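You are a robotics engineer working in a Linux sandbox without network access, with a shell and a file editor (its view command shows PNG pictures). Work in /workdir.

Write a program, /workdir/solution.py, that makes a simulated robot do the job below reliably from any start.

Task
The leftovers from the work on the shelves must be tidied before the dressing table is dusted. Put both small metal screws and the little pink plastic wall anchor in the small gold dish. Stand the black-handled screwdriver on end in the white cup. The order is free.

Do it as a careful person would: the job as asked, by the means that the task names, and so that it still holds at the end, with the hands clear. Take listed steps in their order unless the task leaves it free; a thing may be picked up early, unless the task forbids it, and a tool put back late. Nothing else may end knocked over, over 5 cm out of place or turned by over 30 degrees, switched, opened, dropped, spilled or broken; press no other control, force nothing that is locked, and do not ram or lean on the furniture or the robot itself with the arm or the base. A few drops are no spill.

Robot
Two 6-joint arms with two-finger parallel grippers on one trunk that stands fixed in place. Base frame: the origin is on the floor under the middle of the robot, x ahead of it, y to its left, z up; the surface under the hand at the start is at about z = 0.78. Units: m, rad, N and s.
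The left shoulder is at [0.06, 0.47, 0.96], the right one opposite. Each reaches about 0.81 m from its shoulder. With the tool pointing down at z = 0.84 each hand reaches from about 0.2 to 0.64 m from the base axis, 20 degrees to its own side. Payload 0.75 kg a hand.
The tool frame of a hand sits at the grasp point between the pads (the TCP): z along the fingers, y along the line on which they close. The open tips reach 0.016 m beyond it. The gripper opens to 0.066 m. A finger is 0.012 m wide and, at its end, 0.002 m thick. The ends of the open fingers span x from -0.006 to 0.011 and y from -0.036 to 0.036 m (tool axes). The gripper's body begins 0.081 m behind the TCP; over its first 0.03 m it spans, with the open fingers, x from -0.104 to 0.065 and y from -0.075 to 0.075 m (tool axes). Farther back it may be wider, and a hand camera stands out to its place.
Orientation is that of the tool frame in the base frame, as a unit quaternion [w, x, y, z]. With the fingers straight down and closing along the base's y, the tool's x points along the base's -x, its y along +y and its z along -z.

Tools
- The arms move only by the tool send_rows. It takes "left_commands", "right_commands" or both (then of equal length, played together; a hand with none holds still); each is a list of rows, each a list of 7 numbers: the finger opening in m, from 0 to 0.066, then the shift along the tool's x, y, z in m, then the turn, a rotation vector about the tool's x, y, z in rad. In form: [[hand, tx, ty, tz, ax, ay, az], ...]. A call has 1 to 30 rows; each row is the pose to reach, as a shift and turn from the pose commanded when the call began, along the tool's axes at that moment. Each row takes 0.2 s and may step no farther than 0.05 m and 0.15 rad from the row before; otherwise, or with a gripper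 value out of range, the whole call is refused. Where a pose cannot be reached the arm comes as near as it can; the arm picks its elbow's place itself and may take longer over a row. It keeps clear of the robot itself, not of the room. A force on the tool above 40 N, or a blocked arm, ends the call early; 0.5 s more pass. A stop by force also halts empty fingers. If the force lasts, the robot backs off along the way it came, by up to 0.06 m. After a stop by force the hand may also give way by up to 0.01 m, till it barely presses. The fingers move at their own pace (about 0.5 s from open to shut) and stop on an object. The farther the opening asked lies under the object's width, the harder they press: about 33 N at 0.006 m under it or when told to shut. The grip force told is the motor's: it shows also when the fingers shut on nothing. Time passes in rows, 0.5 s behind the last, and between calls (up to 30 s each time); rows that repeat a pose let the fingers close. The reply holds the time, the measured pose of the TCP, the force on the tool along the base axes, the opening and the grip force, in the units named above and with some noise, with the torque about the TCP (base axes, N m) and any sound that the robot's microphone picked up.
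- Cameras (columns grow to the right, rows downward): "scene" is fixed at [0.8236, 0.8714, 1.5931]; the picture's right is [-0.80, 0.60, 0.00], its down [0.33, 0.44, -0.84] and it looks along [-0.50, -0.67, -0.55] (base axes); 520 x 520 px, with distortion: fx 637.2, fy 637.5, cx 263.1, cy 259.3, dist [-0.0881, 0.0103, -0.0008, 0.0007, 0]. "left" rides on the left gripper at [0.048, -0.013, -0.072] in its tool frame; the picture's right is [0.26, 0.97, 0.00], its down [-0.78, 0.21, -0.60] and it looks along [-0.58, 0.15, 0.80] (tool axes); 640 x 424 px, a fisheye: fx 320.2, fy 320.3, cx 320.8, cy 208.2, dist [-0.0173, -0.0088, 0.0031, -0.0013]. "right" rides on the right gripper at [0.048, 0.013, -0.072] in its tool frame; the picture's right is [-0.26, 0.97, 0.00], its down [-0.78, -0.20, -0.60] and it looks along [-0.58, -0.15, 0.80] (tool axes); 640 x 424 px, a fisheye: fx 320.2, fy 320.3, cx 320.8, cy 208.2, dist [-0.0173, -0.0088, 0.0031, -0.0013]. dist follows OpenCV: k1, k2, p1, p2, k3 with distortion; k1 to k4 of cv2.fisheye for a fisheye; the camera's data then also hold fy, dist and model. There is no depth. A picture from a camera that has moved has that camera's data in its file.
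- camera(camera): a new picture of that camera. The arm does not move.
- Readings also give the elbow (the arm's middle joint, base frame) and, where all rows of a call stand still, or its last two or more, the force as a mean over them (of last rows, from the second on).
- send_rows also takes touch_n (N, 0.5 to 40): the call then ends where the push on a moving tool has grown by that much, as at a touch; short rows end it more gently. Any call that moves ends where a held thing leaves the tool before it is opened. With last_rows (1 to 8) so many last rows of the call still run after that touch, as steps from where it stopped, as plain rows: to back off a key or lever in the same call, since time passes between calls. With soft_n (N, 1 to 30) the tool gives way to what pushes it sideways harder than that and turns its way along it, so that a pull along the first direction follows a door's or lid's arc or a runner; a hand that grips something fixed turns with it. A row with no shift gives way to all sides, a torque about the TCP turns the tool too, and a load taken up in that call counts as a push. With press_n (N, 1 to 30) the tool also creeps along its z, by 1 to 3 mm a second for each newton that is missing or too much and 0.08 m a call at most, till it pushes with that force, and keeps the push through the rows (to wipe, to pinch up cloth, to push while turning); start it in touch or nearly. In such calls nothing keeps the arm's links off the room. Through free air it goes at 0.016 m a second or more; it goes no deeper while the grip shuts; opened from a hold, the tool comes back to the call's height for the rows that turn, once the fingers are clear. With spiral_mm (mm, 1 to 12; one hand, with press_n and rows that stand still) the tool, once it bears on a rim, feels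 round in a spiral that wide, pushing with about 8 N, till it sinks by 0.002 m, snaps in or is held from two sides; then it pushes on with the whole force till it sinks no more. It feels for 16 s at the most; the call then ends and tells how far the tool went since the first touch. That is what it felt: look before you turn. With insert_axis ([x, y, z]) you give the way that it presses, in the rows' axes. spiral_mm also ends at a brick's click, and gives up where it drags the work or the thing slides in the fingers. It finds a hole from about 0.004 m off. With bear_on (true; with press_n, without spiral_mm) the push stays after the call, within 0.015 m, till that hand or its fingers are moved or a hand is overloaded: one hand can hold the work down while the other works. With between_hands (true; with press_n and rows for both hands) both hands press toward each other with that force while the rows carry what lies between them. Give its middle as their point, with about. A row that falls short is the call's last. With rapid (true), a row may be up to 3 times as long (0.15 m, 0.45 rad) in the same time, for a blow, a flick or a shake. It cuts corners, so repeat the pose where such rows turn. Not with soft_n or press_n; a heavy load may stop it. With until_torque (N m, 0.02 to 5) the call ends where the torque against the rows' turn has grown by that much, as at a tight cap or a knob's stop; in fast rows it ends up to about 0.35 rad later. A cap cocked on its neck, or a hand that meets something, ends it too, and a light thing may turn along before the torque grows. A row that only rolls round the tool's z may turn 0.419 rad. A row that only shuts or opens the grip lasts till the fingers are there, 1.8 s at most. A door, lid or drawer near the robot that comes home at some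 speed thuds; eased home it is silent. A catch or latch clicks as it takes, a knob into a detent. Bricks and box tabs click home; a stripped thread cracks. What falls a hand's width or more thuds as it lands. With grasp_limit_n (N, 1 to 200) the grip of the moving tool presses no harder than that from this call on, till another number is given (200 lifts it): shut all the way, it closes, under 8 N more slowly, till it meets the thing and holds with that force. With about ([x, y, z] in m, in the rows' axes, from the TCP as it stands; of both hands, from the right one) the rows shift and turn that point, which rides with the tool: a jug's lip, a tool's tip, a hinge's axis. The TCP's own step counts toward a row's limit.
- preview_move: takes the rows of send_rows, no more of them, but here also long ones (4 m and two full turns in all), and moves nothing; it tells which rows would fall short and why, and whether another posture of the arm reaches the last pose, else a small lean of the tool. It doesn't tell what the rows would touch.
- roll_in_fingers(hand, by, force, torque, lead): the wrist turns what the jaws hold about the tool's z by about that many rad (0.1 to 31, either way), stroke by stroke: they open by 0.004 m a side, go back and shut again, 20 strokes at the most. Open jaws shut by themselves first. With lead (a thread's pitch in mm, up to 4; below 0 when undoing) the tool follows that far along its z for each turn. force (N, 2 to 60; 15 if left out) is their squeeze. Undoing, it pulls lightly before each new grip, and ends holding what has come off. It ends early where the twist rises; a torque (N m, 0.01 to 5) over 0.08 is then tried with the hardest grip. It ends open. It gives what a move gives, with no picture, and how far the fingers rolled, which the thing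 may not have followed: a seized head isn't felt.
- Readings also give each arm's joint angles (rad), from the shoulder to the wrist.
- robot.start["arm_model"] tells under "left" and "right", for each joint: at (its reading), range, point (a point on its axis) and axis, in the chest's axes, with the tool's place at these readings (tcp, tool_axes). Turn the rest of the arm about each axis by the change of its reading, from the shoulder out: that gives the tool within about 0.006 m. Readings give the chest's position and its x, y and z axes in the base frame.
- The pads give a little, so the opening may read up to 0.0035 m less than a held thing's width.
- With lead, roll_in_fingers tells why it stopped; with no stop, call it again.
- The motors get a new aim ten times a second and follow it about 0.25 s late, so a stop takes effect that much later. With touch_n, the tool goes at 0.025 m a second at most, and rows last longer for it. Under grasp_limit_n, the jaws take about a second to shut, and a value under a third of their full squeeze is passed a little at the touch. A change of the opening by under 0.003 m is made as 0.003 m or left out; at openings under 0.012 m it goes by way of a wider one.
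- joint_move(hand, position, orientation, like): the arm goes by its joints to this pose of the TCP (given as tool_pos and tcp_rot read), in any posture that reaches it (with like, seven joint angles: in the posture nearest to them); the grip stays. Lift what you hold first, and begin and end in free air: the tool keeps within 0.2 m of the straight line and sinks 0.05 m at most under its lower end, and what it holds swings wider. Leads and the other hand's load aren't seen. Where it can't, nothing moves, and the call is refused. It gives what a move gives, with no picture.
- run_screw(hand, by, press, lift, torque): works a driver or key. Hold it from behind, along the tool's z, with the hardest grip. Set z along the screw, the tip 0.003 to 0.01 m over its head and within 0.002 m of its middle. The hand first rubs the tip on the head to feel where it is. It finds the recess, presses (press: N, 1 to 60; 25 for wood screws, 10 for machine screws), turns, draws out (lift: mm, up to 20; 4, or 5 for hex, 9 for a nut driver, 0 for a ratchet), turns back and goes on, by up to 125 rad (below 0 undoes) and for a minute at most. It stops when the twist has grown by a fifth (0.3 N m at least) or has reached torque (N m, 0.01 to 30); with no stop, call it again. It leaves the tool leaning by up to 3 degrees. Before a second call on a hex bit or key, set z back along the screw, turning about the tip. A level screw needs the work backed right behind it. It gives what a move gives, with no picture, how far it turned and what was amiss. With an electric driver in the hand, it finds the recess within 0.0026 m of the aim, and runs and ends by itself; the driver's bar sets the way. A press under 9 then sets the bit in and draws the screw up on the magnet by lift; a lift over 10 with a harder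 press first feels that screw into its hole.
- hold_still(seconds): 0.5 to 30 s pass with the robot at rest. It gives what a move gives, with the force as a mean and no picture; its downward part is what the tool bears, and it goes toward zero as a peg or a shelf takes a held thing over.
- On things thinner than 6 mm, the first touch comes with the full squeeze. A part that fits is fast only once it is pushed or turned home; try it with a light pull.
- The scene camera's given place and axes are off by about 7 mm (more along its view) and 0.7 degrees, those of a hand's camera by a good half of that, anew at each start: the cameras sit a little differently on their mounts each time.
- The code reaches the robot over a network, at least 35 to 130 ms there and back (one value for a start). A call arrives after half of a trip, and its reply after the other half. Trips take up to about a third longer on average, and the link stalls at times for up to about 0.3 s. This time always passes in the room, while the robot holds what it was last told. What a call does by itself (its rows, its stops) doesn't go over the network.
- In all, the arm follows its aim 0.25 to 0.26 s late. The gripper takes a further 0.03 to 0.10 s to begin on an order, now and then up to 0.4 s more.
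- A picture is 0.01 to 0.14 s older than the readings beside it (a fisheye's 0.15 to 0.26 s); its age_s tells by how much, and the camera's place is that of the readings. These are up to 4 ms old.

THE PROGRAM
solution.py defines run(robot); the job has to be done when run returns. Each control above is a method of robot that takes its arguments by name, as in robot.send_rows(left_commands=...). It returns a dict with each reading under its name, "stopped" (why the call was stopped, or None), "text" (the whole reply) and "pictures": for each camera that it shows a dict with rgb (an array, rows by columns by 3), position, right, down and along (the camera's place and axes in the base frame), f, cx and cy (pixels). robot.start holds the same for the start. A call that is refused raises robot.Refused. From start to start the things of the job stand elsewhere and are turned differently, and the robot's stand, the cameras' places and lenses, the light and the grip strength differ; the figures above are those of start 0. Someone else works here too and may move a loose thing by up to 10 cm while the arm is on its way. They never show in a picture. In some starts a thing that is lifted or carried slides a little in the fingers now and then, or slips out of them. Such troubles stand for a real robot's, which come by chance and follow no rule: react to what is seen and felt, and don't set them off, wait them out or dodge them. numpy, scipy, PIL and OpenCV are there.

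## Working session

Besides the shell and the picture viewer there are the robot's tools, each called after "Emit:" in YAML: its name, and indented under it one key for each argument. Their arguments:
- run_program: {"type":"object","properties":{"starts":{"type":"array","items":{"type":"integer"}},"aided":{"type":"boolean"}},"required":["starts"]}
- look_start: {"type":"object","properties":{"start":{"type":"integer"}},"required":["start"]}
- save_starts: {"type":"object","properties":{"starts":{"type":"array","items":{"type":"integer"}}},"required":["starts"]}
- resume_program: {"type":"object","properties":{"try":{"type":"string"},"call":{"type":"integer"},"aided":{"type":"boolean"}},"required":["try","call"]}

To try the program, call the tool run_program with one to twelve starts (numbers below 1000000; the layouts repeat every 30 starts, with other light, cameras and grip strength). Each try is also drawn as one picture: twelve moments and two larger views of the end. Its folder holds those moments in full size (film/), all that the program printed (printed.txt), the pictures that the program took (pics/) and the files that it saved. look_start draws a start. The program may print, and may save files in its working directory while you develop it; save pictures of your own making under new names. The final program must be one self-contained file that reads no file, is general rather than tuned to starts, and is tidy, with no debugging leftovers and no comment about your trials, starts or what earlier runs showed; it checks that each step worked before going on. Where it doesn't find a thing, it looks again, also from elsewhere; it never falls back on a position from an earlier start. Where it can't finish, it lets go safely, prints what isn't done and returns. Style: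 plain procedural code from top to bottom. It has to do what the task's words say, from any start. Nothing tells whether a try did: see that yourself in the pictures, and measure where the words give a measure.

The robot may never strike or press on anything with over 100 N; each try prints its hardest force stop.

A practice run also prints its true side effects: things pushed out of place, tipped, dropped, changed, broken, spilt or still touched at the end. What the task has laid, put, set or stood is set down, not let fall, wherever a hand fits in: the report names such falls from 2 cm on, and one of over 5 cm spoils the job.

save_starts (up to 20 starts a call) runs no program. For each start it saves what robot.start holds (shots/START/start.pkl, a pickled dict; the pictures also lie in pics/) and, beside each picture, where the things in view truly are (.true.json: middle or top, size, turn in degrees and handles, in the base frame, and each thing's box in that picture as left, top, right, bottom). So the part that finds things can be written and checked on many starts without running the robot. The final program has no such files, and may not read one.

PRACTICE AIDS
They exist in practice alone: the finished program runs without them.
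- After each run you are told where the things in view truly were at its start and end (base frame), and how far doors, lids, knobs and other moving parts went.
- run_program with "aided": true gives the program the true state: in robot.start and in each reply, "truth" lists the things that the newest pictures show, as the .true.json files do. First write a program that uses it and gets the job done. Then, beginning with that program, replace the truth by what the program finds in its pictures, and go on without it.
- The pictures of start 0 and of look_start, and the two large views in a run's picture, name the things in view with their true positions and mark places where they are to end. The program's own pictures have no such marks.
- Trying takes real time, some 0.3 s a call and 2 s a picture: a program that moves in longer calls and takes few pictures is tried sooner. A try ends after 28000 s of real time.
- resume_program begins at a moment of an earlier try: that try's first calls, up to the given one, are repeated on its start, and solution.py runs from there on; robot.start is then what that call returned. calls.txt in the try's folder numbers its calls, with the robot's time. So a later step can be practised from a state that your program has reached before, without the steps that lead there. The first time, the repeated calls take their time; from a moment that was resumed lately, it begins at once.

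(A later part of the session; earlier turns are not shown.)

View /workdir/view/m.png

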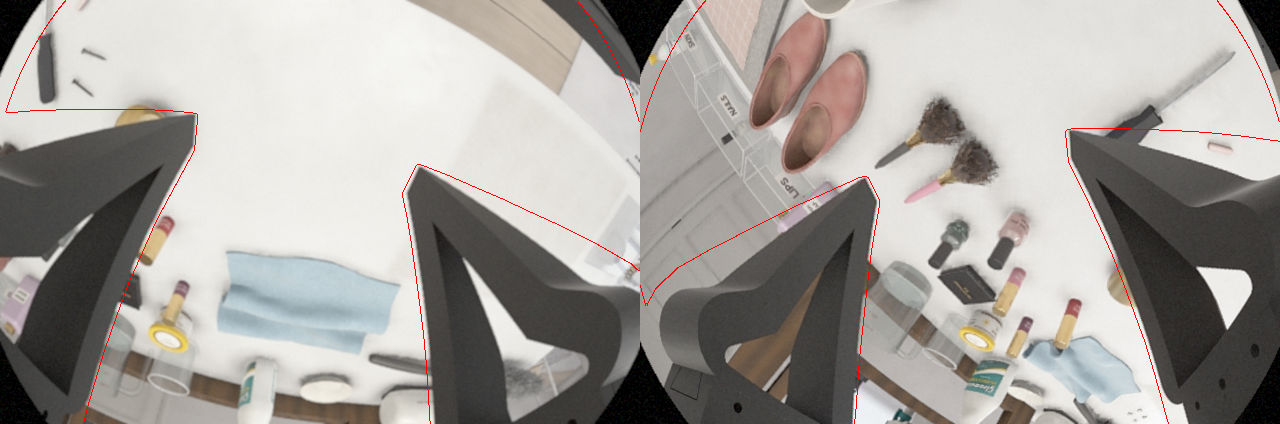

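```bash
cd /workdir && ls -la . src dev runs && cat src/10_head.py src/20_motion.py
```

```text
.:
total 40
drwxr-xr-x  9 agent agent 4096 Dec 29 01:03 .
drwxr-xr-x 22 root  root  4096 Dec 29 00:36 ..
drwxr-xr-x  2 agent agent 4096 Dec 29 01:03 dev
drwxr-xr-x  2 agent agent 4096 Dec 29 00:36 pics
drwxr-xr-x  8 agent agent 4096 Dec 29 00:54 runs
drwxr-xr-x 42 agent agent 4096 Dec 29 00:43 shots
-rw-r--r--  1 agent agent 3666 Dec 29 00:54 solution.py
drwxr-xr-x  2 agent agent 4096 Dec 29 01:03 src
drwxr-xr-x  3 agent agent 4096 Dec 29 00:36 start0
drwxr-xr-x  2 agent agent 4096 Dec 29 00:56 view

dev:
total 109884
drwxr-xr-x 2 agent agent      4096 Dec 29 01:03 .
drwxr-xr-x 9 agent agent      4096 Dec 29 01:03 ..
-rw-r--r-- 1 agent agent 112430769 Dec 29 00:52 ba.pkl
-rw-r--r-- 1 agent agent      5612 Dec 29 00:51 ba.py
-rw-r--r-- 1 agent agent      1543 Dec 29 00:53 ba2.py
-rw-r--r-- 1 agent agent      2298 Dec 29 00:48 base.py
-rw-r--r-- 1 agent agent      1147 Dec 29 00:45 e1.py
-rw-r--r-- 1 agent agent      1004 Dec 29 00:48 e2.py
-rw-r--r-- 1 agent agent      1368 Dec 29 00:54 e3.py
-rw-r--r-- 1 agent agent      1340 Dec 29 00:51 fit1.py
-rw-r--r-- 1 agent agent      2393 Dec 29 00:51 geo.py
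-rw-r--r-- 1 agent agent      1543 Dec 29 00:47 gripview.py
-rw-r--r-- 1 agent agent      1639 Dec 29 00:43 layout.py
-rw-r--r-- 1 agent agent       820 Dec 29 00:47 mont.py
-rw-r--r-- 1 agent agent      1209 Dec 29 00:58 objs.py
-rw-r--r-- 1 agent agent      2270 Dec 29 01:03 off1.py
-rw-r--r-- 1 agent agent       949 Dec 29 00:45 pnp0.py
-rw-r--r-- 1 agent agent       939 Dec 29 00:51 rect.py
-rw-r--r-- 1 agent agent       816 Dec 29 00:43 summ.py
-rw-r--r-- 1 agent agent      2556 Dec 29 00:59 tipfit.py
-rw-r--r-- 1 agent agent      1596 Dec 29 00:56 tips.py
-rw-r--r-- 1 agent agent      1125 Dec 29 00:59 tips2.py

runs:
total 32
drwxr-xr-x 8 agent agent 4096 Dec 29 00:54 .
drwxr-xr-x 9 agent agent 4096 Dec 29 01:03 ..
drwxr-xr-x 4 agent agent 4096 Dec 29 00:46 003_start0
drwxr-xr-x 4 agent agent 4096 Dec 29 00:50 004_start4
drwxr-xr-x 4 agent agent 4096 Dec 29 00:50 004_start5
drwxr-xr-x 4 agent agent 4096 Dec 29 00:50 004_start8
drwxr-xr-x 4 agent agent 4096 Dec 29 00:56 005_start4
drwxr-xr-x 4 agent agent 4096 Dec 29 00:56 005_start8

src:
total 48
drwxr-xr-x 2 agent agent  4096 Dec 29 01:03 .
drwxr-xr-x 9 agent agent  4096 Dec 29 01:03 ..
-rw-r--r-- 1 agent agent  6937 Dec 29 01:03 10_head.py
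-rw-r--r-- 1 agent agent  4517 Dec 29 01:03 20_motion.py
-rw-r--r-- 1 agent agent  9764 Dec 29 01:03 30_camera.py
-rw-r--r-- 1 agent agent 11330 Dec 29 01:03 40_find.py
"""Put two screws and a wall anchor in the gold dish and stand the screwdriver in the cup.

The hands look over the table, and the program calibrates wrists and cameras from those
pictures. Each thing is then picked with a grasp that keeps clear of its neighbours, and set
down by touch. All lengths are in metres and all angles in radians.
"""
import itertools

import cv2
import numpy as np
from scipy import ndimage
from scipy.optimize import least_squares
from scipy.spatial.transform import Rotation

HANDS = ("left", "right")
TABLE = 0.78
UP = np.array([0.0, 0.0, 1.0])

# The robot.
JOINTS = [0, 1, 3, 4, 5, 6]
PLAY = np.array([0.002, 0.017, 0.0065, 0.002, 0.0025, 0.002])  # how far each joint trails
OPEN = 0.066
TIP = np.array([0.0025, 0.0, 0.016])  # middle of the fingers' ends, in the tool frame
STAND_FRONT, STAND_TOP = 0.18, 0.915

# The things.
PART_LENGTH = {"screw": 0.037, "anchor": 0.026}
PART_COUNT = {"screw": 2, "anchor": 1}
PART_AXIS = 0.003
DISH_RADIUS, DISH_HEIGHT, DISH_FLOOR_RADIUS, DISH_FLOOR = 0.040, 0.024, 0.023, 0.003
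CUP_RADIUS, CUP_BORE, CUP_HEIGHT, CUP_FLOOR = 0.042, 0.0375, 0.105, 0.006
DRIVER_LENGTH, HANDLE_LENGTH, HANDLE_RADIUS = 0.178, 0.092, 0.0115

# The part of the table that is searched and mapped: x from, x to, y from, y to.
AREA = (0.14, 0.72, -0.56, 0.52)
PIXEL = 0.001
CELL = 0.004


# ---------------------------------------------------------------- geometry

def turn(vector):
    """Rotation matrix (or matrices) of a rotation vector."""
    return Rotation.from_rotvec(vector).as_matrix()


def turn_vector(matrix):
    return Rotation.from_matrix(matrix).as_rotvec()


def unit(vector):
    return vector / np.linalg.norm(vector, axis=-1, keepdims=True)


def heading(yaw):
    return np.array([np.cos(yaw), np.sin(yaw), 0.0])


def at_height(place, height):
    return np.array([place[0], place[1], TABLE + height])


def tool_axes(yaw, pitch=0.0, roll=0.0):
    """Fingers down with the tool's -x along yaw; pitch swings the fingers toward that side."""
    return (turn(UP * yaw) @ np.diag([-1.0, 1.0, -1.0])
            @ turn([0.0, -pitch, 0.0]) @ turn([roll, 0.0, 0.0]))


# ---------------------------------------------------------------- the arms

def new_arm(start, hand):
    model = start["arm_model"][hand]
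    chest = np.array(start["chest position"])
    axes = np.array(start["chest axes"]).T
    return {
        "at": np.array(model["at"])[JOINTS],
        "range": np.array(model["range"])[JOINTS],
        "points": np.array(model["point"])[JOINTS] @ axes.T + chest,
        "axes": unit(np.array(model["axis"])[JOINTS] @ axes.T),
        "tcp": axes @ model["tcp"] + chest,
        "tool": Rotation.from_matrix(axes @ np.array(model["tool_axes"]).T).as_matrix(),
        "offsets": np.zeros(6),
        "shift": np.zeros(3),
        "trail": np.zeros(6),
        "opening": OPEN,
        "load": np.zeros((0, 3)),
    }


def chain(arm, angles):
    """Tool places, tool axes, joint axes and joint places for rows of joint angles."""
    angles = np.atleast_2d(angles)
    rotation = np.tile(np.eye(3), (len(angles), 1, 1))
    shift = np.zeros((len(angles), 3))
    axes, points = [], []
    for joint, (axis, point) in enumerate(zip(arm["axes"], arm["points"])):
        axes.append(rotation @ axis)
        points.append(rotation @ point + shift)
        rotation = rotation @ turn(np.outer(angles[:, joint] - arm["at"][joint], axis))
        shift = points[-1] - rotation @ point
    return (rotation @ arm["tcp"] + shift, rotation @ arm["tool"],
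            np.stack(axes, axis=1), np.stack(points, axis=1))


def tool_poses(arm, readings):
    """Where the tool really is at these joint readings, by the calibration."""
    places, axes, _, _ = chain(arm, readings + arm["offsets"])
    return places + arm["shift"], axes


def solve(arm, places, axes, near=None):
    """Joint readings for tool poses, and whether each is reached with room to spare."""
    places = np.atleast_2d(places) - arm["shift"]
    axes = np.reshape(axes, (-1, 3, 3))
    if near is None:
        angles = np.tile([arm["at"][0], 0.2, 1.4, 0.0, 1.2, 0.0], (len(places), 1))
        was, goal = arm["tcp"] - arm["points"][0], places - 0.2 * axes[:, :, 2] - arm["points"][0]
        swing = np.arctan2(goal[:, 1], goal[:, 0]) - np.arctan2(was[1], was[0])
        angles[:, 0] += swing * arm["axes"][0, 2]
        _, tool, joint_axes, _ = chain(arm, angles)
        twist = turn_vector(axes @ tool.transpose(0, 2, 1))
        angles[:, 5] += np.sum(twist * joint_axes[:, 5], axis=1)
    else:
        angles = np.broadcast_to(near + arm["offsets"], (len(places), 6)).copy()
    for _ in range(25):
        tcp, tool, joint_axes, points = chain(arm, angles)
        error = np.hstack([places - tcp, 0.2 * turn_vector(axes @ tool.transpose(0, 2, 1))])
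        if np.abs(error).max() < 1e-5:
            break
        jacobian = np.concatenate([np.cross(joint_axes, tcp[:, None] - points),
                                   0.2 * joint_axes], axis=2)
        step = np.linalg.solve(jacobian @ jacobian.transpose(0, 2, 1) + 1e-4 * np.eye(6),
                               jacobian @ error[:, :, None])[:, :, 0]
        angles += step / np.maximum(1.0, np.abs(step).max(axis=1, keepdims=True) / 0.4)
        angles[:, 2] = np.maximum(angles[:, 2], 0.3)
    if near is None:
        angles[:, 5] = (angles[:, 5] + np.pi) % (2 * np.pi) - np.pi
    angles -= arm["offsets"]
    inside = (angles > arm["range"][:, 0] + 0.1) & (angles < arm["range"][:, 1] - 0.1)
    bent = (angles[:, 2] > 0.5) & (angles[:, 4] > 0.25)
    return angles, (np.abs(error).max(axis=1) < 5e-4) & inside.all(axis=1) & bent


def finger_sections(opening, side):
    """Corners of a finger's cross-sections, from its end to its root, in the tool frame."""
    sections = []
    for back in np.arange(0.0, 0.1, 0.008):
        half = min(0.005 + 0.36 * back, 0.027)
        inner = opening / 2 + 0.1 * min(back, 0.06)
        outer = opening / 2 + min(0.002 + 0.45 * back, 0.027)
        sections.append([TIP + [x, side * y, -back] for x in (-half, half) for y in (inner, outer)])
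    return np.array(sections)


def box_points(low, high, step):
    spans = [np.linspace(a, b, int(np.ceil((b - a) / step)) + 1) for a, b in zip(low, high)]
    return np.array(list(itertools.product(*spans)))


def hand_points(opening):
    """Points that outline the fingers, their rail, the camera and the bracket opposite."""
    fingers = np.vstack([finger_sections(opening, side) for side in (-1, 1)])
    outer_faces = [(1 - part) * fingers[:, 1] + part * fingers[:, 3] for part in (0.25, 0.5, 0.75)]
    return np.vstack([fingers.reshape(-1, 3), *outer_faces,
                      box_points([-0.03, -0.077, -0.105], [0.03, 0.077, -0.081], 0.024),
                      box_points([0.04, -0.025, -0.1], [0.067, 0.025, -0.07], 0.03),
                      box_points([-0.106, -0.025, -0.14], [-0.05, 0.025, -0.083], 0.03)])


# ---------------------------------------------------------------- moving

def joints(world, hand):
    return np.array(world["readings"][hand + "_joint angles"])[JOINTS]


def pose(world, hand):
    places, axes = tool_poses(world["arms"][hand], joints(world, hand))
    return places[0], axes[0]


def send(world, hand, rows, **options):
    reply = world["robot"].send_rows(**{hand + "_commands": np.array(rows).tolist()}, **options)
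    world["readings"] = reply
    return reply["stopped"] is None


def set_opening(world, hand, opening, **options):
    world["arms"][hand]["opening"] = opening
    send(world, hand, [[opening, 0, 0, 0, 0, 0, 0]] * 3, **options)
    return world["readings"][hand + "_width"]


def shift_command(world, hand, start, change, pace):
    """Change the commanded joint angles along a straight line, at pace metres a row."""
    arm = world["arms"][hand]
    places, axes, _, _ = chain(arm, start + np.outer(np.linspace(0, 1, 11), change))
    length = np.linalg.norm(np.diff(places, axis=0), axis=1).max()
    angle = np.linalg.norm(turn_vector(axes[:-1].transpose(0, 2, 1) @ axes[1:]), axis=1).max()
    count = int(np.ceil(10 * max(length / pace, angle / 0.12, 0.01)))
    places, axes, _, _ = chain(arm, start + np.outer(np.linspace(0, 1, count + 1), change))
    for first in range(0, count, 22):
        last = min(first + 22, count)
        shifts = (places[first + 1:last + 1] - places[first]) @ axes[first]
        turns = turn_vector(axes[first].T @ axes[first + 1:last + 1])
        if not send(world, hand, np.c_[np.full(last - first, arm["opening"]), shifts, turns]):
            return False
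    return True


def drive(world, hand, goal, pace=0.035):
    """One move to the goal readings. Each joint is led by the play that friction gives it."""
    arm = world["arms"][hand]
    before = joints(world, hand)
    way = np.where(np.abs(goal - before) > 0.0012, goal - before, 0.0)
    trail = np.where(way == 0, arm["trail"], np.sign(way) * PLAY)
    change = way + trail - arm["trail"]
    finished = shift_command(world, hand, before + arm["trail"], change, pace)
    moved = joints(world, hand) - before
    arm["trail"] = np.where(np.abs(moved) > 0.0025, np.sign(moved) * PLAY,
                            np.clip(arm["trail"] + change - moved, -PLAY, PLAY))
    return finished


def settle(world, hand, goal, tolerance, pace=0.035):
    """Move to the goal readings and correct until the tool is within the tolerance."""
    place, axes = (value[0] for value in tool_poses(world["arms"][hand], goal))
    for attempt in range(7):
        now_place, now_axes = pose(world, hand)
        miss = max(np.linalg.norm(now_place - place),
                   0.08 * np.linalg.norm(turn_vector(now_axes.T @ axes)))
        if miss < tolerance or attempt == 6:
            return miss < tolerance + 0.004
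        if not drive(world, hand, goal, pace):
            return False


def go_straight(world, hand, place, axes, tolerance=0.0015, pace=0.012):
    """A short move to a nearby tool pose."""
    goal, reached = solve(world["arms"][hand], place, axes, joints(world, hand))
    found = tool_poses(world["arms"][hand], goal)[0][0]
    if not reached[0] and np.linalg.norm(found - place) > 0.002:
        return False
    return settle(world, hand, goal[0], tolerance, pace)


def lower_to_touch(world, hand, place, axes, lowest):
    """Creep down over the place until the tool stops sinking, or to the height lowest.

    Returns whether it touched. The push that built up in the touch is taken back.
    """
    arm = world["arms"][hand]
    step = 0.0017
    heights, forces = [pose(world, hand)[0][2]], [world["readings"][hand + "_force"][2]]
    while heights[-1] > lowest + 0.0005 and len(heights) < 50:
        goal = solve(arm, [place[0], place[1], heights[-1] - step], axes, joints(world, hand))[0][0]
        finished = drive(world, hand, goal)
        heights.append(pose(world, hand)[0][2])
        forces.append(world["readings"][hand + "_force"][2])
        stalled = len(heights) > 3 and heights[-3] - heights[-1] < 0.0007
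        if not finished or stalled and (forces[-1] > forces[-3] + 3.5
                                        or heights[-4] - heights[-1] < 0.0009):
            now = joints(world, hand)
            here, here_axes = pose(world, hand)
            eased = solve(arm, here + 2 * step * UP, here_axes, now)[0][0]
            shift_command(world, hand, now + arm["trail"], eased - now, 0.01)
            return True
    return False
```

```bash
cd /workdir && cat src/30_camera.py src/40_find.py
```

```text
# ---------------------------------------------------------------- the hand cameras

def lens_angle(picture, angle):
    k, square = picture["dist"], angle * angle
    return 1 + square * (k[0] + square * (k[1] + square * (k[2] + square * k[3])))


def to_pixels(picture, points):
    """Fisheye pixels of points given in the camera's own frame."""
    radius = np.hypot(points[..., 0], points[..., 1]) + 1e-9
    angle = np.minimum(np.arctan2(radius, points[..., 2]), 1.5)
    scale = angle * lens_angle(picture, angle) / radius
    return np.stack([picture["cx"] + picture["f"] * scale * points[..., 0],
                     picture["cy"] + picture["fy"] * scale * points[..., 1]], axis=-1)


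def to_rays(picture, pixels):
    """Unit rays, in the camera's own frame, through fisheye pixels."""
    flat = (pixels - [picture["cx"], picture["cy"]]) / [picture["f"], picture["fy"]]
    radius = np.linalg.norm(flat, axis=-1, keepdims=True) + 1e-9
    angle = radius
    for _ in range(8):
        angle = radius / lens_angle(picture, angle)
    return np.concatenate([np.sin(angle) * flat / radius, np.cos(angle)], axis=-1)


def project(view, points):
    return to_pixels(view["picture"], (points - view["place"]) @ view["axes"])


def project_from_tool(arm, picture, points):
    return to_pixels(picture, (points - arm["camera_place"]) @ arm["camera_axes"])


def sample(image, pixels):
    pixels = pixels.astype(np.float32)
    return cv2.remap(image, pixels[..., 0], pixels[..., 1], cv2.INTER_LINEAR)


def take_picture(world, hand):
    """A picture taken at rest, with the readings that go with it."""
    world["readings"] = world["robot"].hold_still(seconds=0.5)
    picture = world["robot"].camera(camera=hand)["pictures"][hand]
    axes = np.array([picture["right"], picture["down"], picture["along"]]).T
    return {"hand": hand, "picture": picture, "joints": joints(world, hand),
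            "opening": world["readings"][hand + "_width"],
            "read_place": np.array(picture["position"]),
            "read_axes": Rotation.from_matrix(axes).as_matrix()}


def camera_poses(arm, views):
    """Calibrated camera places and axes of one hand's views.

    The third result is what must be added to a place seen in a view to steer there by the
    joint readings, which differ a little from the camera's reading.
    """
    readings = np.array([view["joints"] for view in views])
    read_tcp, read_tool, _, _ = chain(arm, readings)
    tcp, tool = tool_poses(arm, readings)
    correction = tool @ read_tool.transpose(0, 2, 1)
    seen_tool = np.array([view["read_axes"] for view in views]) @ arm["read_camera_axes"].T
    seen_tcp = np.array([view["read_place"] for view in views]) - seen_tool @ arm["read_camera_place"]
    slack = np.einsum("nij,nj->ni", correction, read_tcp - seen_tcp)
    seen_tool = correction @ seen_tool
    return tcp - slack + seen_tool @ arm["camera_place"], seen_tool @ arm["camera_axes"], slack


def finger_mask(arm, picture, opening):
    mask = np.zeros(picture["rgb"].shape[:2], np.uint8)
    for side in (-1, 1):
        corners = project_from_tool(arm, picture, finger_sections(opening, side))
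        for pair in zip(corners[:-1], corners[1:]):
            cv2.fillConvexPoly(mask, cv2.convexHull(np.vstack(pair).round().astype(np.int32)), 1)
    return cv2.dilate(mask, np.ones((5, 5), np.uint8)) > 0


def develop(world, view):
    """Add the calibrated pose, the usable pixels and colours in which the table is white."""
    arm, picture = world["arms"][view["hand"]], view["picture"]
    view["place"], view["axes"], view["slack"] = (value[0] for value in camera_poses(arm, [view]))
    rgb = cv2.GaussianBlur(picture["rgb"].astype(np.float32), (0, 0), 0.6)
    rows, columns = np.indices(rgb.shape[:2])
    usable = ~finger_mask(arm, picture, view["opening"])
    usable &= np.hypot(columns - picture["cx"], rows - picture["cy"]) < 1.03 * picture["f"]
    light = rgb.mean(axis=2)
    white = np.median(rgb[usable & (light > 0.85 * np.percentile(light[usable], 85))], axis=0)
    view["colours"], view["usable"] = rgb / white, usable.astype(np.float32)
    return view


def look(world, hand):
    return develop(world, take_picture(world, hand))


# ---------------------------------------------------------------- calibration

def fit_camera_place(arm, views):
    """Find the camera's place on the hand from the outline of the open fingertips."""
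    picture = views[0]["picture"]
    light = np.percentile([view["picture"]["rgb"].mean(axis=2) for view in views], 75, axis=0)
    light = np.minimum(light / np.percentile(light, 80), 0.8).astype(np.float32)
    light = cv2.GaussianBlur(light, (0, 0), 1.5)
    edges = (([-0.002, 0.0, 0.016], [0.007, 0.0, 0.016], [0, 0, 1]),
             ([-0.002, 0.0, 0.016], [-0.0135, 0.0034, -0.014], [-1, 0, 0]),
             ([0.007, 0.0041, 0.016], [0.0132, 0.0168, -0.014], [1, 1, 0]))
    points, normals = [], []
    for side, (first, last, outward) in itertools.product((-1, 1), edges):
        line = (np.linspace(first, last, 8)[1:-1] + [0, OPEN / 2, 0]) * [1, side, 1]
        pixels = project_from_tool(arm, picture, line)
        outside = project_from_tool(arm, picture, line + 0.001 * np.array(outward) * [1, side, 1])
        normal = unit(pixels[-1] - pixels[0])[::-1] * [1, -1]
        points.append(line)
        normals.append(np.outer(np.sign((outside - pixels) @ normal), normal))
    points, normals = np.vstack(points), np.vstack(normals)
    for reach, step, width in ((0.015, 0.001, 2.5), (0.0012, 0.0002, 1.5)):
        places = arm["camera_place"] + box_points([-reach] * 3, [reach] * 3, step + 1e-9)
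        pixels = to_pixels(picture, (points - places[:, None]) @ arm["camera_axes"])
        contrast = sample(light, pixels + width * normals) - sample(light, pixels - width * normals)
        arm["camera_place"] = places[contrast.mean(axis=1).argmax()]


def match_features(world, views):
    """Rows of: first view, second view, ray in the first, ray in the second."""
    sift = cv2.SIFT_create(1200, contrastThreshold=0.02)
    features = []
    for view in views:
        mask = cv2.erode(develop(world, view)["usable"].astype(np.uint8), np.ones((11, 11)))
        grey = cv2.cvtColor(view["picture"]["rgb"], cv2.COLOR_RGB2GRAY)
        spots, marks = sift.detectAndCompute(grey, mask)
        if len(spots) > 2:
            rays = to_rays(view["picture"], np.array([spot.pt for spot in spots]) - 0.25)
            features.append((len(features), rays, np.sqrt(marks / marks.sum(axis=1, keepdims=True))))
        else:
            features.append((len(features), None, None))
    matches = [np.zeros((0, 8))]
    for (a, rays_a, marks_a), (b, rays_b, marks_b) in itertools.combinations(features, 2):
        if rays_a is None or rays_b is None:
            continue
        distance = np.sqrt(np.maximum(2 - 2 * marks_a @ marks_b.T, 0))
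        partner, ranked = distance.argmin(axis=1), np.partition(distance, 1, axis=1)
        good = ranked[:, 0] < 0.8 * ranked[:, 1]
        good &= distance.argmin(axis=0)[partner] == np.arange(len(partner))
        matches.append(np.c_[np.tile([a, b], (good.sum(), 1)), rays_a[good], rays_b[partner[good]]])
    return np.vstack(matches)


def calibrate(world, views):
    """Fit the joints' offsets, the cameras' mounts and the arms' places to the views.

    Matched features must lie on rays that meet. Returns the median miss in pixels.
    """
    views = sorted(views, key=lambda view: HANDS.index(view["hand"]))
    own = {hand: [view for view in views if view["hand"] == hand] for hand in HANDS}
    tips = {}
    for hand, arm in world["arms"].items():
        tcp, tool, _, _ = chain(arm, [view["joints"] for view in own[hand]])
        places = np.array([view["read_place"] for view in own[hand]]) - tcp
        axes = tool.transpose(0, 2, 1) @ np.array([view["read_axes"] for view in own[hand]])
        arm["read_camera_place"] = arm["camera_place"] = np.einsum("nji,nj->i", tool, places) / len(tcp)
        arm["read_camera_axes"] = arm["camera_axes"] = Rotation.from_matrix(axes).mean().as_matrix()
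        fit_camera_place(arm, own[hand])
        tips[hand] = (TIP - arm["camera_place"]) @ arm["camera_axes"]
    matches = match_features(world, views)
    spread = np.tile([0.001] * 3 + [0.05] * 3 + [0.005] * 3 + [0.005] * 3, 2)

    def misses(values):
        poses = []
        for hand, part in zip(HANDS, (values * spread).reshape(2, 12)):
            arm = world["arms"][hand]
            arm["offsets"], arm["shift"] = part[:6], part[9:]
            arm["camera_axes"] = arm["read_camera_axes"] @ turn(part[6:9])
            arm["camera_place"] = TIP - arm["camera_axes"] @ tips[hand]
            poses.append(camera_poses(arm, own[hand]))
        places, axes, _ = (np.concatenate(pair) for pair in zip(*poses))
        a, b = matches[:, 0].astype(int), matches[:, 1].astype(int)
        ray_a = np.einsum("nij,nj->ni", axes[a], matches[:, 2:5])
        ray_b = np.einsum("nij,nj->ni", axes[b], matches[:, 5:8])
        across_a, across_b = (np.cross(places[b] - places[a], ray) for ray in (ray_a, ray_b))
        size = np.sqrt(np.sum(across_a ** 2 + across_b ** 2, axis=1)) + 1e-9
        return views[0]["picture"]["f"] * np.sum(across_a * ray_b, axis=1) / size

    def residuals(values, scale):
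        miss = misses(values)
        return np.r_[scale * np.sign(miss) * np.sqrt(np.log1p((miss / scale) ** 2)), values]

    values = np.zeros(24)
    matches = matches[np.abs(misses(values)) < 70]
    for scale in (12.0, 4.0, 1.2):
        values = least_squares(residuals, values, args=(scale,), max_nfev=25).x
    miss = np.abs(misses(values))
    for view in views:
        develop(world, view)
    return np.median(miss) if len(miss) > 100 else np.inf


# ---------------------------------------------------------------- finding things

def grid(area, step, height):
    x, y = np.meshgrid(np.arange(area[0], area[1], step), np.arange(area[2], area[3], step),
                       indexing="ij")
    return np.stack([x, y, np.full_like(x, TABLE + height)], axis=-1)


def around(place, reach):
    return place[0] - reach, place[0] + reach, place[1] - reach, place[1] + reach


def top_view(view, height, area=AREA, steepest=0.45):
    """The picture laid onto a level plane: the points, their colours and which are seen."""
    points = grid(area, PIXEL, height)
    pixels = project(view, points)
    seen = sample(view["usable"], pixels) > 0.99
    seen &= unit(view["place"] - points)[..., 2] > steepest
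    return points, sample(view["colours"], pixels), seen


def tints(colours):
    """Lightness, redness and yellowness; the table has 1, 0 and 0."""
    light = colours.mean(axis=-1)
    scale = np.maximum(light, 0.3)
    return (light, (colours[..., 0] - colours[..., 1]) / scale,
            (colours[..., 0] - colours[..., 2]) / scale)


def is_table(colours):
    light, red, yellow = tints(colours)
    return (light > 0.4) & (np.abs(red) < 0.06) & (np.abs(yellow) < 0.12)


def disc(size):
    return cv2.getStructuringElement(cv2.MORPH_ELLIPSE, (size, size))


def blobs(mask, least, most, margin):
    """Each connected patch with a fitting pixel count, as a window and the patch within it."""
    count, labels, stats, _ = cv2.connectedComponentsWithStats(mask.astype(np.uint8))
    for label in range(1, count):
        left, top, width, height, size = stats[label]
        if least <= size <= most:
            window = (slice(max(top - margin, 0), top + height + margin),
                      slice(max(left - margin, 0), left + width + margin))
            yield window, labels[window] == label


def border(patch, inner, outer):
    distance = ndimage.distance_transform_edt(~patch)
    return (distance > inner) & (distance <= outer)


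def stick(points):
    """Middle, yaw, length and mean width of a long patch of points."""
    mean = points.mean(axis=0)
    axis = np.linalg.svd(points - mean, full_matrices=False)[2][0]
    along = (points - mean) @ axis
    across = (points - mean) @ np.cross(UP, axis)
    return (mean + axis * (along.min() + along.max()) / 2, np.arctan2(axis[1], axis[0]),
            np.ptp(along) + PIXEL, np.sqrt(12) * across.std())


def sighting(kind, place, yaw, view, quality):
    weight = quality / np.linalg.norm(view["place"] - place) ** 2
    return {"kind": kind, "place": place, "yaw": yaw, "view": view, "weight": weight}


def see_parts(view, area=AREA):
    """Screws (thin and dark) and anchors (short and pink) that lie free on the table."""
    points, colours, seen = top_view(view, PART_AXIS, area)
    light, red, yellow = tints(colours)
    dark = 1 - light / np.maximum(cv2.morphologyEx(light, cv2.MORPH_CLOSE, disc(13)), 0.05)
    pink = cv2.GaussianBlur(red, (0, 0), 0.8)
    table = is_table(colours)
    found = []
    for kind, signal, floor, widths in (("screw", dark, 0.2, (0.002, 0.008)),
                                        ("anchor", pink, 0.04, (0.003, 0.012))):
        for window, patch in blobs((signal > floor) & seen, 45, 520, 8):
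            level = np.percentile(signal[window][patch], 85)
            core = patch & (signal[window] > 0.45 * level)
            place, yaw, length, width = stick(points[window][core])
            if not (0.75 < length / PART_LENGTH[kind] < 1.25 and widths[0] < width < widths[1]):
                continue
            redness, yellowness = red[window][core].mean(), yellow[window][core].mean()
            if kind == "screw":
                right_colour = level > 0.3 and redness < 0.07 and abs(yellowness) < 0.16
            else:
                right_colour = (level > 0.06 and yellowness < 2 * redness
                                and light[window][core].mean() > 0.5)
            whole = seen[window][border(core, 0, 2)].all()
            free = table[window][border(core, 3, 7) & seen[window]]
            if right_colour and whole and free.size and free.mean() > 0.85:
                found.append(sighting(kind, place, yaw, view, 1.0))
    return found


def see_driver(view, area=AREA):
    """A black bar of the handle's size with a waist and a shaft at one end.

    Its place is the middle of the handle, and its yaw points to the shaft.
    """
    points, colours, seen = top_view(view, HANDLE_RADIUS, area)
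    light, red, _ = tints(colours)
    black = cv2.morphologyEx(((light < 0.36) & seen).astype(np.uint8), cv2.MORPH_OPEN, disc(9))
    found = []
    for window, patch in blobs(black, 1300, 3600, 10):
        place, yaw, length, width = stick(points[window][patch])
        if not (0.85 < length / HANDLE_LENGTH < 1.2 and 0.017 < width < 0.036
                and abs(red[window][patch].mean()) < 0.06 and seen[window][border(patch, 0, 3)].all()):
            continue
        along = (points[window][patch] - place) @ heading(yaw)
        ahead, behind = (np.sum(np.abs(along - side * 0.034) < 0.006) for side in (1, -1))
        if min(ahead, behind) > 0.9 * max(ahead, behind):
            continue
        yaw += np.pi * (ahead > behind)
        strip = place + (np.arange(0.056, 0.1, 0.002)[:, None, None] * heading(yaw)
                         + np.arange(-0.008, 0.0085, 0.001)[:, None] * heading(yaw + np.pi / 2))
        pixels = project(view, strip)
        shown = sample(view["usable"], pixels).min(axis=1) > 0.99
        profile = sample(view["colours"], pixels).mean(axis=2)[shown]
        if shown.sum() < 5 or np.median(np.ptp(profile, axis=1)) > 0.1:
            found.append(sighting("driver", place, yaw, view, 1.0))
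    return found


def ring_kernel(inner, outer):
    steps = np.arange(-60, 61) * PIXEL
    radius = np.hypot(*np.meshgrid(steps, steps))
    ring = ((radius >= inner) & (radius < outer)).astype(np.float32)
    return ring / ring.sum()


def fit_circle(view, place, radius, signal, least):
    """Fit a level circle to where the signal rises outward; also the share of it that is found."""
    spokes = np.array([heading(yaw) for yaw in np.arange(72) * np.pi / 36])
    share = 0.0
    for reach in (0.008, 0.004, 0.003):
        radii = radius + np.arange(-reach - 0.0015, reach + 0.0016, 0.0005)
        pixels = project(view, place + spokes[:, None] * radii[:, None])
        profile = signal(sample(view["colours"], pixels))
        rise = profile[:, 6:] - profile[:, :-6]
        good = (sample(view["usable"], pixels).min(axis=1) > 0.99) & (rise.max(axis=1) > least)
        if good.sum() < 15:
            return place, 0.0
        edge = (place + spokes * radii[3 + rise.argmax(axis=1), None])[good, :2]
        fit = least_squares(lambda c: np.linalg.norm(edge - c, axis=1) - radius, place[:2],
                            loss="cauchy", f_scale=0.001, x_scale=0.001)
        place, share = np.r_[fit.x, place[2]], np.sum(np.abs(fit.fun) < 0.002) / len(spokes)
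    return place, share


def peaks(score, least, count):
    score = score.copy()
    for _ in range(count):
        row, column = np.unravel_index(score.argmax(), score.shape)
        if score[row, column] < least:
            return
        yield row, column
        score[max(row - 40, 0):row + 40, max(column - 40, 0):column + 40] = -1


def goldness(colours):
    return np.clip(tints(colours)[2] / 0.35, 0, 1)


def see_dish(view, area=AREA):
    """A golden ring of the dish's size with nothing golden round it."""
    points, colours, seen = top_view(view, DISH_HEIGHT, area)
    _, red, yellow = tints(colours)
    gold = ((yellow > 0.2) & (red < 0.65 * yellow) & seen).astype(np.float32)
    shares = []
    for ring in (ring_kernel(0.026, DISH_RADIUS), ring_kernel(DISH_RADIUS, 0.05)):
        shown = cv2.filter2D(seen.astype(np.float32), -1, ring)
        shares.append(cv2.filter2D(gold, -1, ring) / np.maximum(shown, 0.4))
    found = []
    for spot in peaks(shares[0] - shares[1], 0.6, 2):
        place, share = fit_circle(view, points[spot], DISH_RADIUS, lambda c: -goldness(c), 0.25)
        if share > 0.36:
            found.append(sighting("dish", place, 0.0, view, share ** 2))
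    return found


def see_cup(view, area=AREA):
    """A grey round opening inside a lighter rim, at the height of the cup."""
    if view["place"][2] < TABLE + CUP_HEIGHT + 0.05:
        return []
    points, colours, seen = top_view(view, CUP_HEIGHT, area, steepest=0.35)
    light, red, yellow = tints(colours)
    pale = seen & (light > 0.22) & (np.abs(red) < 0.14) & (np.abs(yellow) < 0.3)
    smooth = np.log(np.maximum(cv2.GaussianBlur(light, (0, 0), 1.2), 0.05))
    slope = np.stack(np.gradient(smooth))
    slope *= cv2.erode(pale.astype(np.uint8), disc(5)) / (np.linalg.norm(slope, axis=0) + 0.015)
    ring = ring_kernel(CUP_BORE - 0.002, CUP_BORE + 0.002)
    outward = np.indices(ring.shape) - 60.0
    outward /= np.linalg.norm(outward, axis=0) + 1e-9
    score = sum(cv2.filter2D(part, -1, ring * way) for part, way in zip(slope, outward))
    found = []
    for spot in peaks(score, 0.25, 2):
        place, share = fit_circle(view, points[spot], CUP_BORE,
                                  lambda c: np.log(np.maximum(c.mean(axis=-1), 0.22)), 0.06)
        if share > 0.5:
            found.append(sighting("cup", place, 0.0, view, share ** 2))
    return found


def gather(sightings):
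    """Merge sightings of the same thing from different views, the best supported first."""
    groups = []
    for one in sorted(sightings, key=lambda one: -one["weight"]):
        for group in groups:
            if (group[0]["kind"] == one["kind"] and abs(np.cos(group[0]["yaw"] - one["yaw"])) > 0.94
                    and np.linalg.norm(group[0]["place"] - one["place"]) < 0.012):
                group.append(one)
                break
        else:
            groups.append([one])
    things = []
    for group in groups:
        weights = np.array([one["weight"] for one in group])
        ways = np.array([heading(one["yaw"]) for one in group])
        agree = np.sign(ways @ ways[0])
        way = (weights * agree) @ ways * np.sign(weights @ agree)
        things.append({"kind": group[0]["kind"], "yaw": np.arctan2(way[1], way[0]),
                       "place": np.average([one["place"] for one in group], axis=0, weights=weights),
                       "sightings": group})
    return sorted(things, key=lambda thing: -len(thing["sightings"]))


def level(world, views):
    """Shift both arms' frames so that the small parts are seen on the table from every view."""
    parts = gather([one for view in views for one in see_parts(view)])
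    slants, misses = [np.array([0.3])], [np.zeros(1)]
    for part in parts[:3]:
        places = np.array([one["place"] for one in part["sightings"]])
        rays = np.array([one["view"]["place"] for one in part["sightings"]]) - places
        slant = rays[:, :2] / rays[:, 2:]
        slants.append((slant - slant.mean(axis=0)).ravel())
        misses.append((places - places.mean(axis=0))[:, :2].ravel())
    slants, misses = np.concatenate(slants), np.concatenate(misses)
    for arm in world["arms"].values():
        arm["shift"] = arm["shift"] + UP * (slants @ misses) / (slants @ slants)
    for view in views:
        develop(world, view)
```

```bash
cd /workdir && cat dev/off1.py dev/base.py dev/e3.py dev/mont.py dev/summ.py
```

```text
import sys,pickle,time,glob,numpy as np
exec(''.join(open(f).read() for f in sorted(glob.glob('src/[1-4]*.py'))))
np.set_printoptions(precision=1,suppress=True,linewidth=170)
def views_of(run,keep=None):
    L=pickle.load(open(f'runs/{run}/log.pkl','rb'));st=L[0][1];V=[];truth={}
    for tag,r in L:
        if 'left_tool_pos' in r: last=r
        for o in r.get('truth',[]): truth[(o['name'],tuple(o['centre']))]=o
        for h in HANDS:
            if h in r['pictures'] and tag!='start' and (keep is None or int(tag[len(h):]) in keep):
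                p=r['pictures'][h]
                V.append(dict(hand=h,picture=p,joints=np.array(last[h+'_joint angles'])[JOINTS],opening=0.066,read_place=np.array(p['position']),read_axes=Rotation.from_matrix(np.array([p['right'],p['down'],p['along']]).T).as_matrix()))
    return {'arms':{h:new_arm(st,h) for h in HANDS}},V,list(truth.values())
if __name__=='__main__':
  for run in('004_start4','004_start5','004_start8'):
    w,V,T=views_of(run,(0,1,2,3,5,7,10));t=time.time()
    m=calibrate(w,V);t1=time.time();level(w,V);t2=time.time()
    print(run,round(m,2),[(np.degrees(a['offsets']),a['shift']*1000,(a['camera_place']-a['read_camera_place'])*1000) for a in w['arms'].values()])
    th=gather([o for v in V for f in(see_parts,see_driver,see_dish,see_cup) for o in f(v)])
    print('time',round(t1-t,1),round(t2-t1,1),round(time.time()-t2,1))
    for o in th:
        n={'screw':'wood screw','anchor':'wall anchor','driver':'screwdriver','dish':'gilt dish','cup':'brush cup'}[o['kind']]
        c=min([x for x in T if x['name']==n],key=lambda x:np.linalg.norm(np.array(x['centre'][:2])-o['place'][:2]))
        P=o['place']+(heading(o['yaw'])*0.043 if n=='screwdriver' else 0)
        print('  ',o['kind'],len(o['sightings']),(P[:2]-c['centre'][:2])*1000,'sd',np.std([s['place'][:2] for s in o['sightings']],0)*1000,round(np.degrees(o['yaw'])),c['yaw'])
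  v=V[0];im=v['picture']['rgb'][...,::-1].copy();im=(255*(im/255.)**.6).astype(np.uint8);im[cv2.Canny((v['usable']*255).astype(np.uint8),50,100)>0]=(0,0,255)
  v=V[-2];i2=v['picture']['rgb'][...,::-1].copy();i2=(255*(i2/255.)**.6).astype(np.uint8);i2[cv2.Canny((v['usable']*255).astype(np.uint8),50,100)>0]=(0,0,255)
  cv2.imwrite('view/m.png',np.hstack([im,i2]))
import numpy as np, cv2, pickle, time
from scipy.spatial.transform import Rotation as Rot
np.set_printoptions(precision=4,suppress=True,linewidth=170)
DOWN=np.diag([-1.,1,-1])
def quatR(q): return Rot.from_quat([q[1],q[2],q[3],q[0]]).as_matrix()
def Rquat(R):
    q=Rot.from_matrix(R).as_quat(); return [float(q[3]),float(q[0]),float(q[1]),float(q[2])]
def rv(v): return Rot.from_rotvec(v).as_matrix()
S={}
LOG=[]
def upd(r,tag=''):
    S.update(r); LOG.append((tag,r)); return r
def pose(h): return np.array(S[h+'_tool_pos']),quatR(S[h+'_tcp_rot'])
def move(robot,h,p,R,w,step=0.03,hold=0,tag='',**kw):
    p0,R0=pose(h); d=R0.T@(np.array(p)-p0); a=Rot.from_matrix(R0.T@R).as_rotvec()
    n=int(max(1,np.ceil(np.linalg.norm(d)/step),np.ceil(np.linalg.norm(a)/0.12)))
    rows=[[w,*(d*k/n),*(a*k/n)] for k in range(1,n+1)]
    rows+=[rows[-1]]*hold
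    r=upd(robot.send_rows(**{h+'_commands':[[float(x) for x in q] for q in rows]},**kw),tag)
    p1,R1=pose(h)
    print(tag,'t',r['t'],'err',np.round((p1-p)*1000,1),np.round(np.degrees(Rot.from_matrix(R1@R.T).as_rotvec()),1),'F',r[h+'_force'],'w',r[h+'_width'],r[h+'_grasp_force'],r['stopped'],list(r['pictures']))
    return r
def shift(robot,h,d,w,n=1,hold=0,tag='',**kw):
    p0,R0=pose(h); d=R0.T@np.array(d,float)
    rows=[[w,*(d*k/n),0,0,0] for k in range(1,n+1)]
    rows+=[rows[-1]]*hold
    r=upd(robot.send_rows(**{h+'_commands':[[float(x) for x in q] for q in rows]},**kw),tag)
    p1,R1=pose(h)
    print(tag,'t',r['t'],'p',p1,'dp',np.round((p1-p0)*1000,1),'dR',np.round(np.degrees(Rot.from_matrix(R1@R0.T).as_rotvec()),1),'F',r[h+'_force'],'w',r[h+'_width'],r[h+'_grasp_force'],r['stopped'])
    return r
def snap(robot,c,tag=''):
    return upd(robot.camera(camera=c),tag)
def dump(): pickle.dump(LOG,open('log.pkl','wb'))
SH={'left':np.array([0.06,0.47,0.96]),'right':np.array([0.06,-0.47,0.96])}
def lean(h,p,yaw,out,side=0):
    d=np.array(p[:2])-SH[h][:2]; d=d/np.linalg.norm(d); u=np.array([d[0],d[1],0]); v=np.array([-d[1],d[0],0])
    return rv(-v*np.radians(out)+u*np.radians(side))@rv([0,0,np.radians(yaw)])@DOWN
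def far(robot,h,p,R,w,tag=''):
    p0,R0=pose(h); a=Rot.from_matrix(R0.T@R).as_rotvec()
    if np.linalg.norm(a)>2.5: move(robot,h,(p0+p)/2,R0@rv(a/2),w,tag=tag)
    return move(robot,h,p,R,w,step=0.04,tag=tag)
IDX=[0,1,3,4,5,6]
def fk(m,q):
    R=np.eye(3);t=np.zeros(3)
    for k,j in enumerate(IDX):
        a=np.array(m['axis'][j]);a/=np.linalg.norm(a);p=np.array(m['point'][j])
        Q=rv(a*(q[k]-m['at'][j]));t=R@(p-Q@p)+t;R=R@Q
    u,_,v=np.linalg.svd(R@np.array(m['tool_axes']).T)
    return R@m['tcp']+t+[0,0,0.96],u@v
def run(robot):
    upd(robot.start,'start');out=[]
    import io,contextlib
    with contextlib.redirect_stdout(io.StringIO()):
      for h,sg in(('left',1),('right',-1)):
        m=robot.start['arm_model'][h]
        for p,o in(((0.40,0.22*sg,0.96),5),((0.46,0.06*sg,0.96),25)):
            if h=='left': far(robot,'right',[0.25,-0.42,1.08],lean('right',[0.25,-0.42,1.08],30,0),0.066)
            else: far(robot,'left',[0.25,0.42,1.08],lean('left',[0.25,0.42,1.08],-30,0),0.066)
            far(robot,h,np.array(p),lean(h,p,-30*sg,o),0.066)
            q=np.array(S[h+'_joint angles'])[IDX];qc=q.copy();D=[]
            for st in [0.005]*8+[-0.005]*16+[0.005]*14:
                p0,R0=fk(m,qc);qc=qc+st*np.array([1,1,1,1.5,1.5,1.5]);p1,R1=fk(m,qc)
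                r=upd(robot.send_rows(**{h+'_commands':[[0.066,*map(float,R0.T@(p1-p0)),*map(float,Rot.from_matrix(R0.T@R1).as_rotvec())]]}))
                D.append(np.r_[qc-q,np.array(r[h+'_joint angles'])[IDX]-q])
            out.append(np.array(D))
    pickle.dump(out,open('play.pkl','wb'))
import sys,cv2,numpy as np
def mont(files,out,cols=3,scale=1.0,crop=None):
    ims=[]
    for f in files:
        im=cv2.imread(f)
        if crop: im=im[crop[1]:crop[3],crop[0]:crop[2]]
        im=cv2.resize(im,None,fx=scale,fy=scale,interpolation=cv2.INTER_AREA if scale<1 else cv2.INTER_CUBIC)
        cv2.putText(im,'/'.join(f.split('/')[-3::2])[:-4],(3,14),0,0.45,(0,200,0),1); ims.append(im)
    H=max(i.shape[0] for i in ims);W=max(i.shape[1] for i in ims)
    ims=[cv2.copyMakeBorder(i,0,H-i.shape[0],0,W-i.shape[1],cv2.BORDER_CONSTANT) for i in ims]
    while len(ims)%cols: ims.append(np.zeros_like(ims[0]))
    cv2.imwrite(out,np.vstack([np.hstack(ims[r:r+cols]) for r in range(0,len(ims),cols)]))
if __name__=='__main__':
    mont(sys.argv[4:],'view/'+sys.argv[1]+'.png',int(sys.argv[2]),float(sys.argv[3]))
import json,pickle,sys,numpy as np
for i in range(40):
    s=pickle.load(open(f'shots/{i}/start.pkl','rb'))
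    th={}
    for c in ['scene','left','right']:
        for t in json.load(open(f'shots/{i}/pics/000_{c}.true.json'))['things']:
            th.setdefault((t['name'],tuple(t['centre'])),[t,''])[1]+=c[0]
    print(i,'L',s['left_tool_pos'],'R',s['right_tool_pos'],'cam',s['pictures']['scene']['position'],s['pictures']['scene']['along'], s['chest position'])
    for (n,c),(t,v) in sorted(th.items()):
        if n in('wood screw','gilt dish','wall anchor','screwdriver','brush cup'):
            print('    ',n,c,t['size'],t['yaw'],t['foot_top_z'],v)
    print('     other',[(n,c[:2]) for (n,c) in sorted(th) if n not in('wood screw','gilt dish','wall anchor','screwdriver','brush cup') and 'cap' not in n])
```

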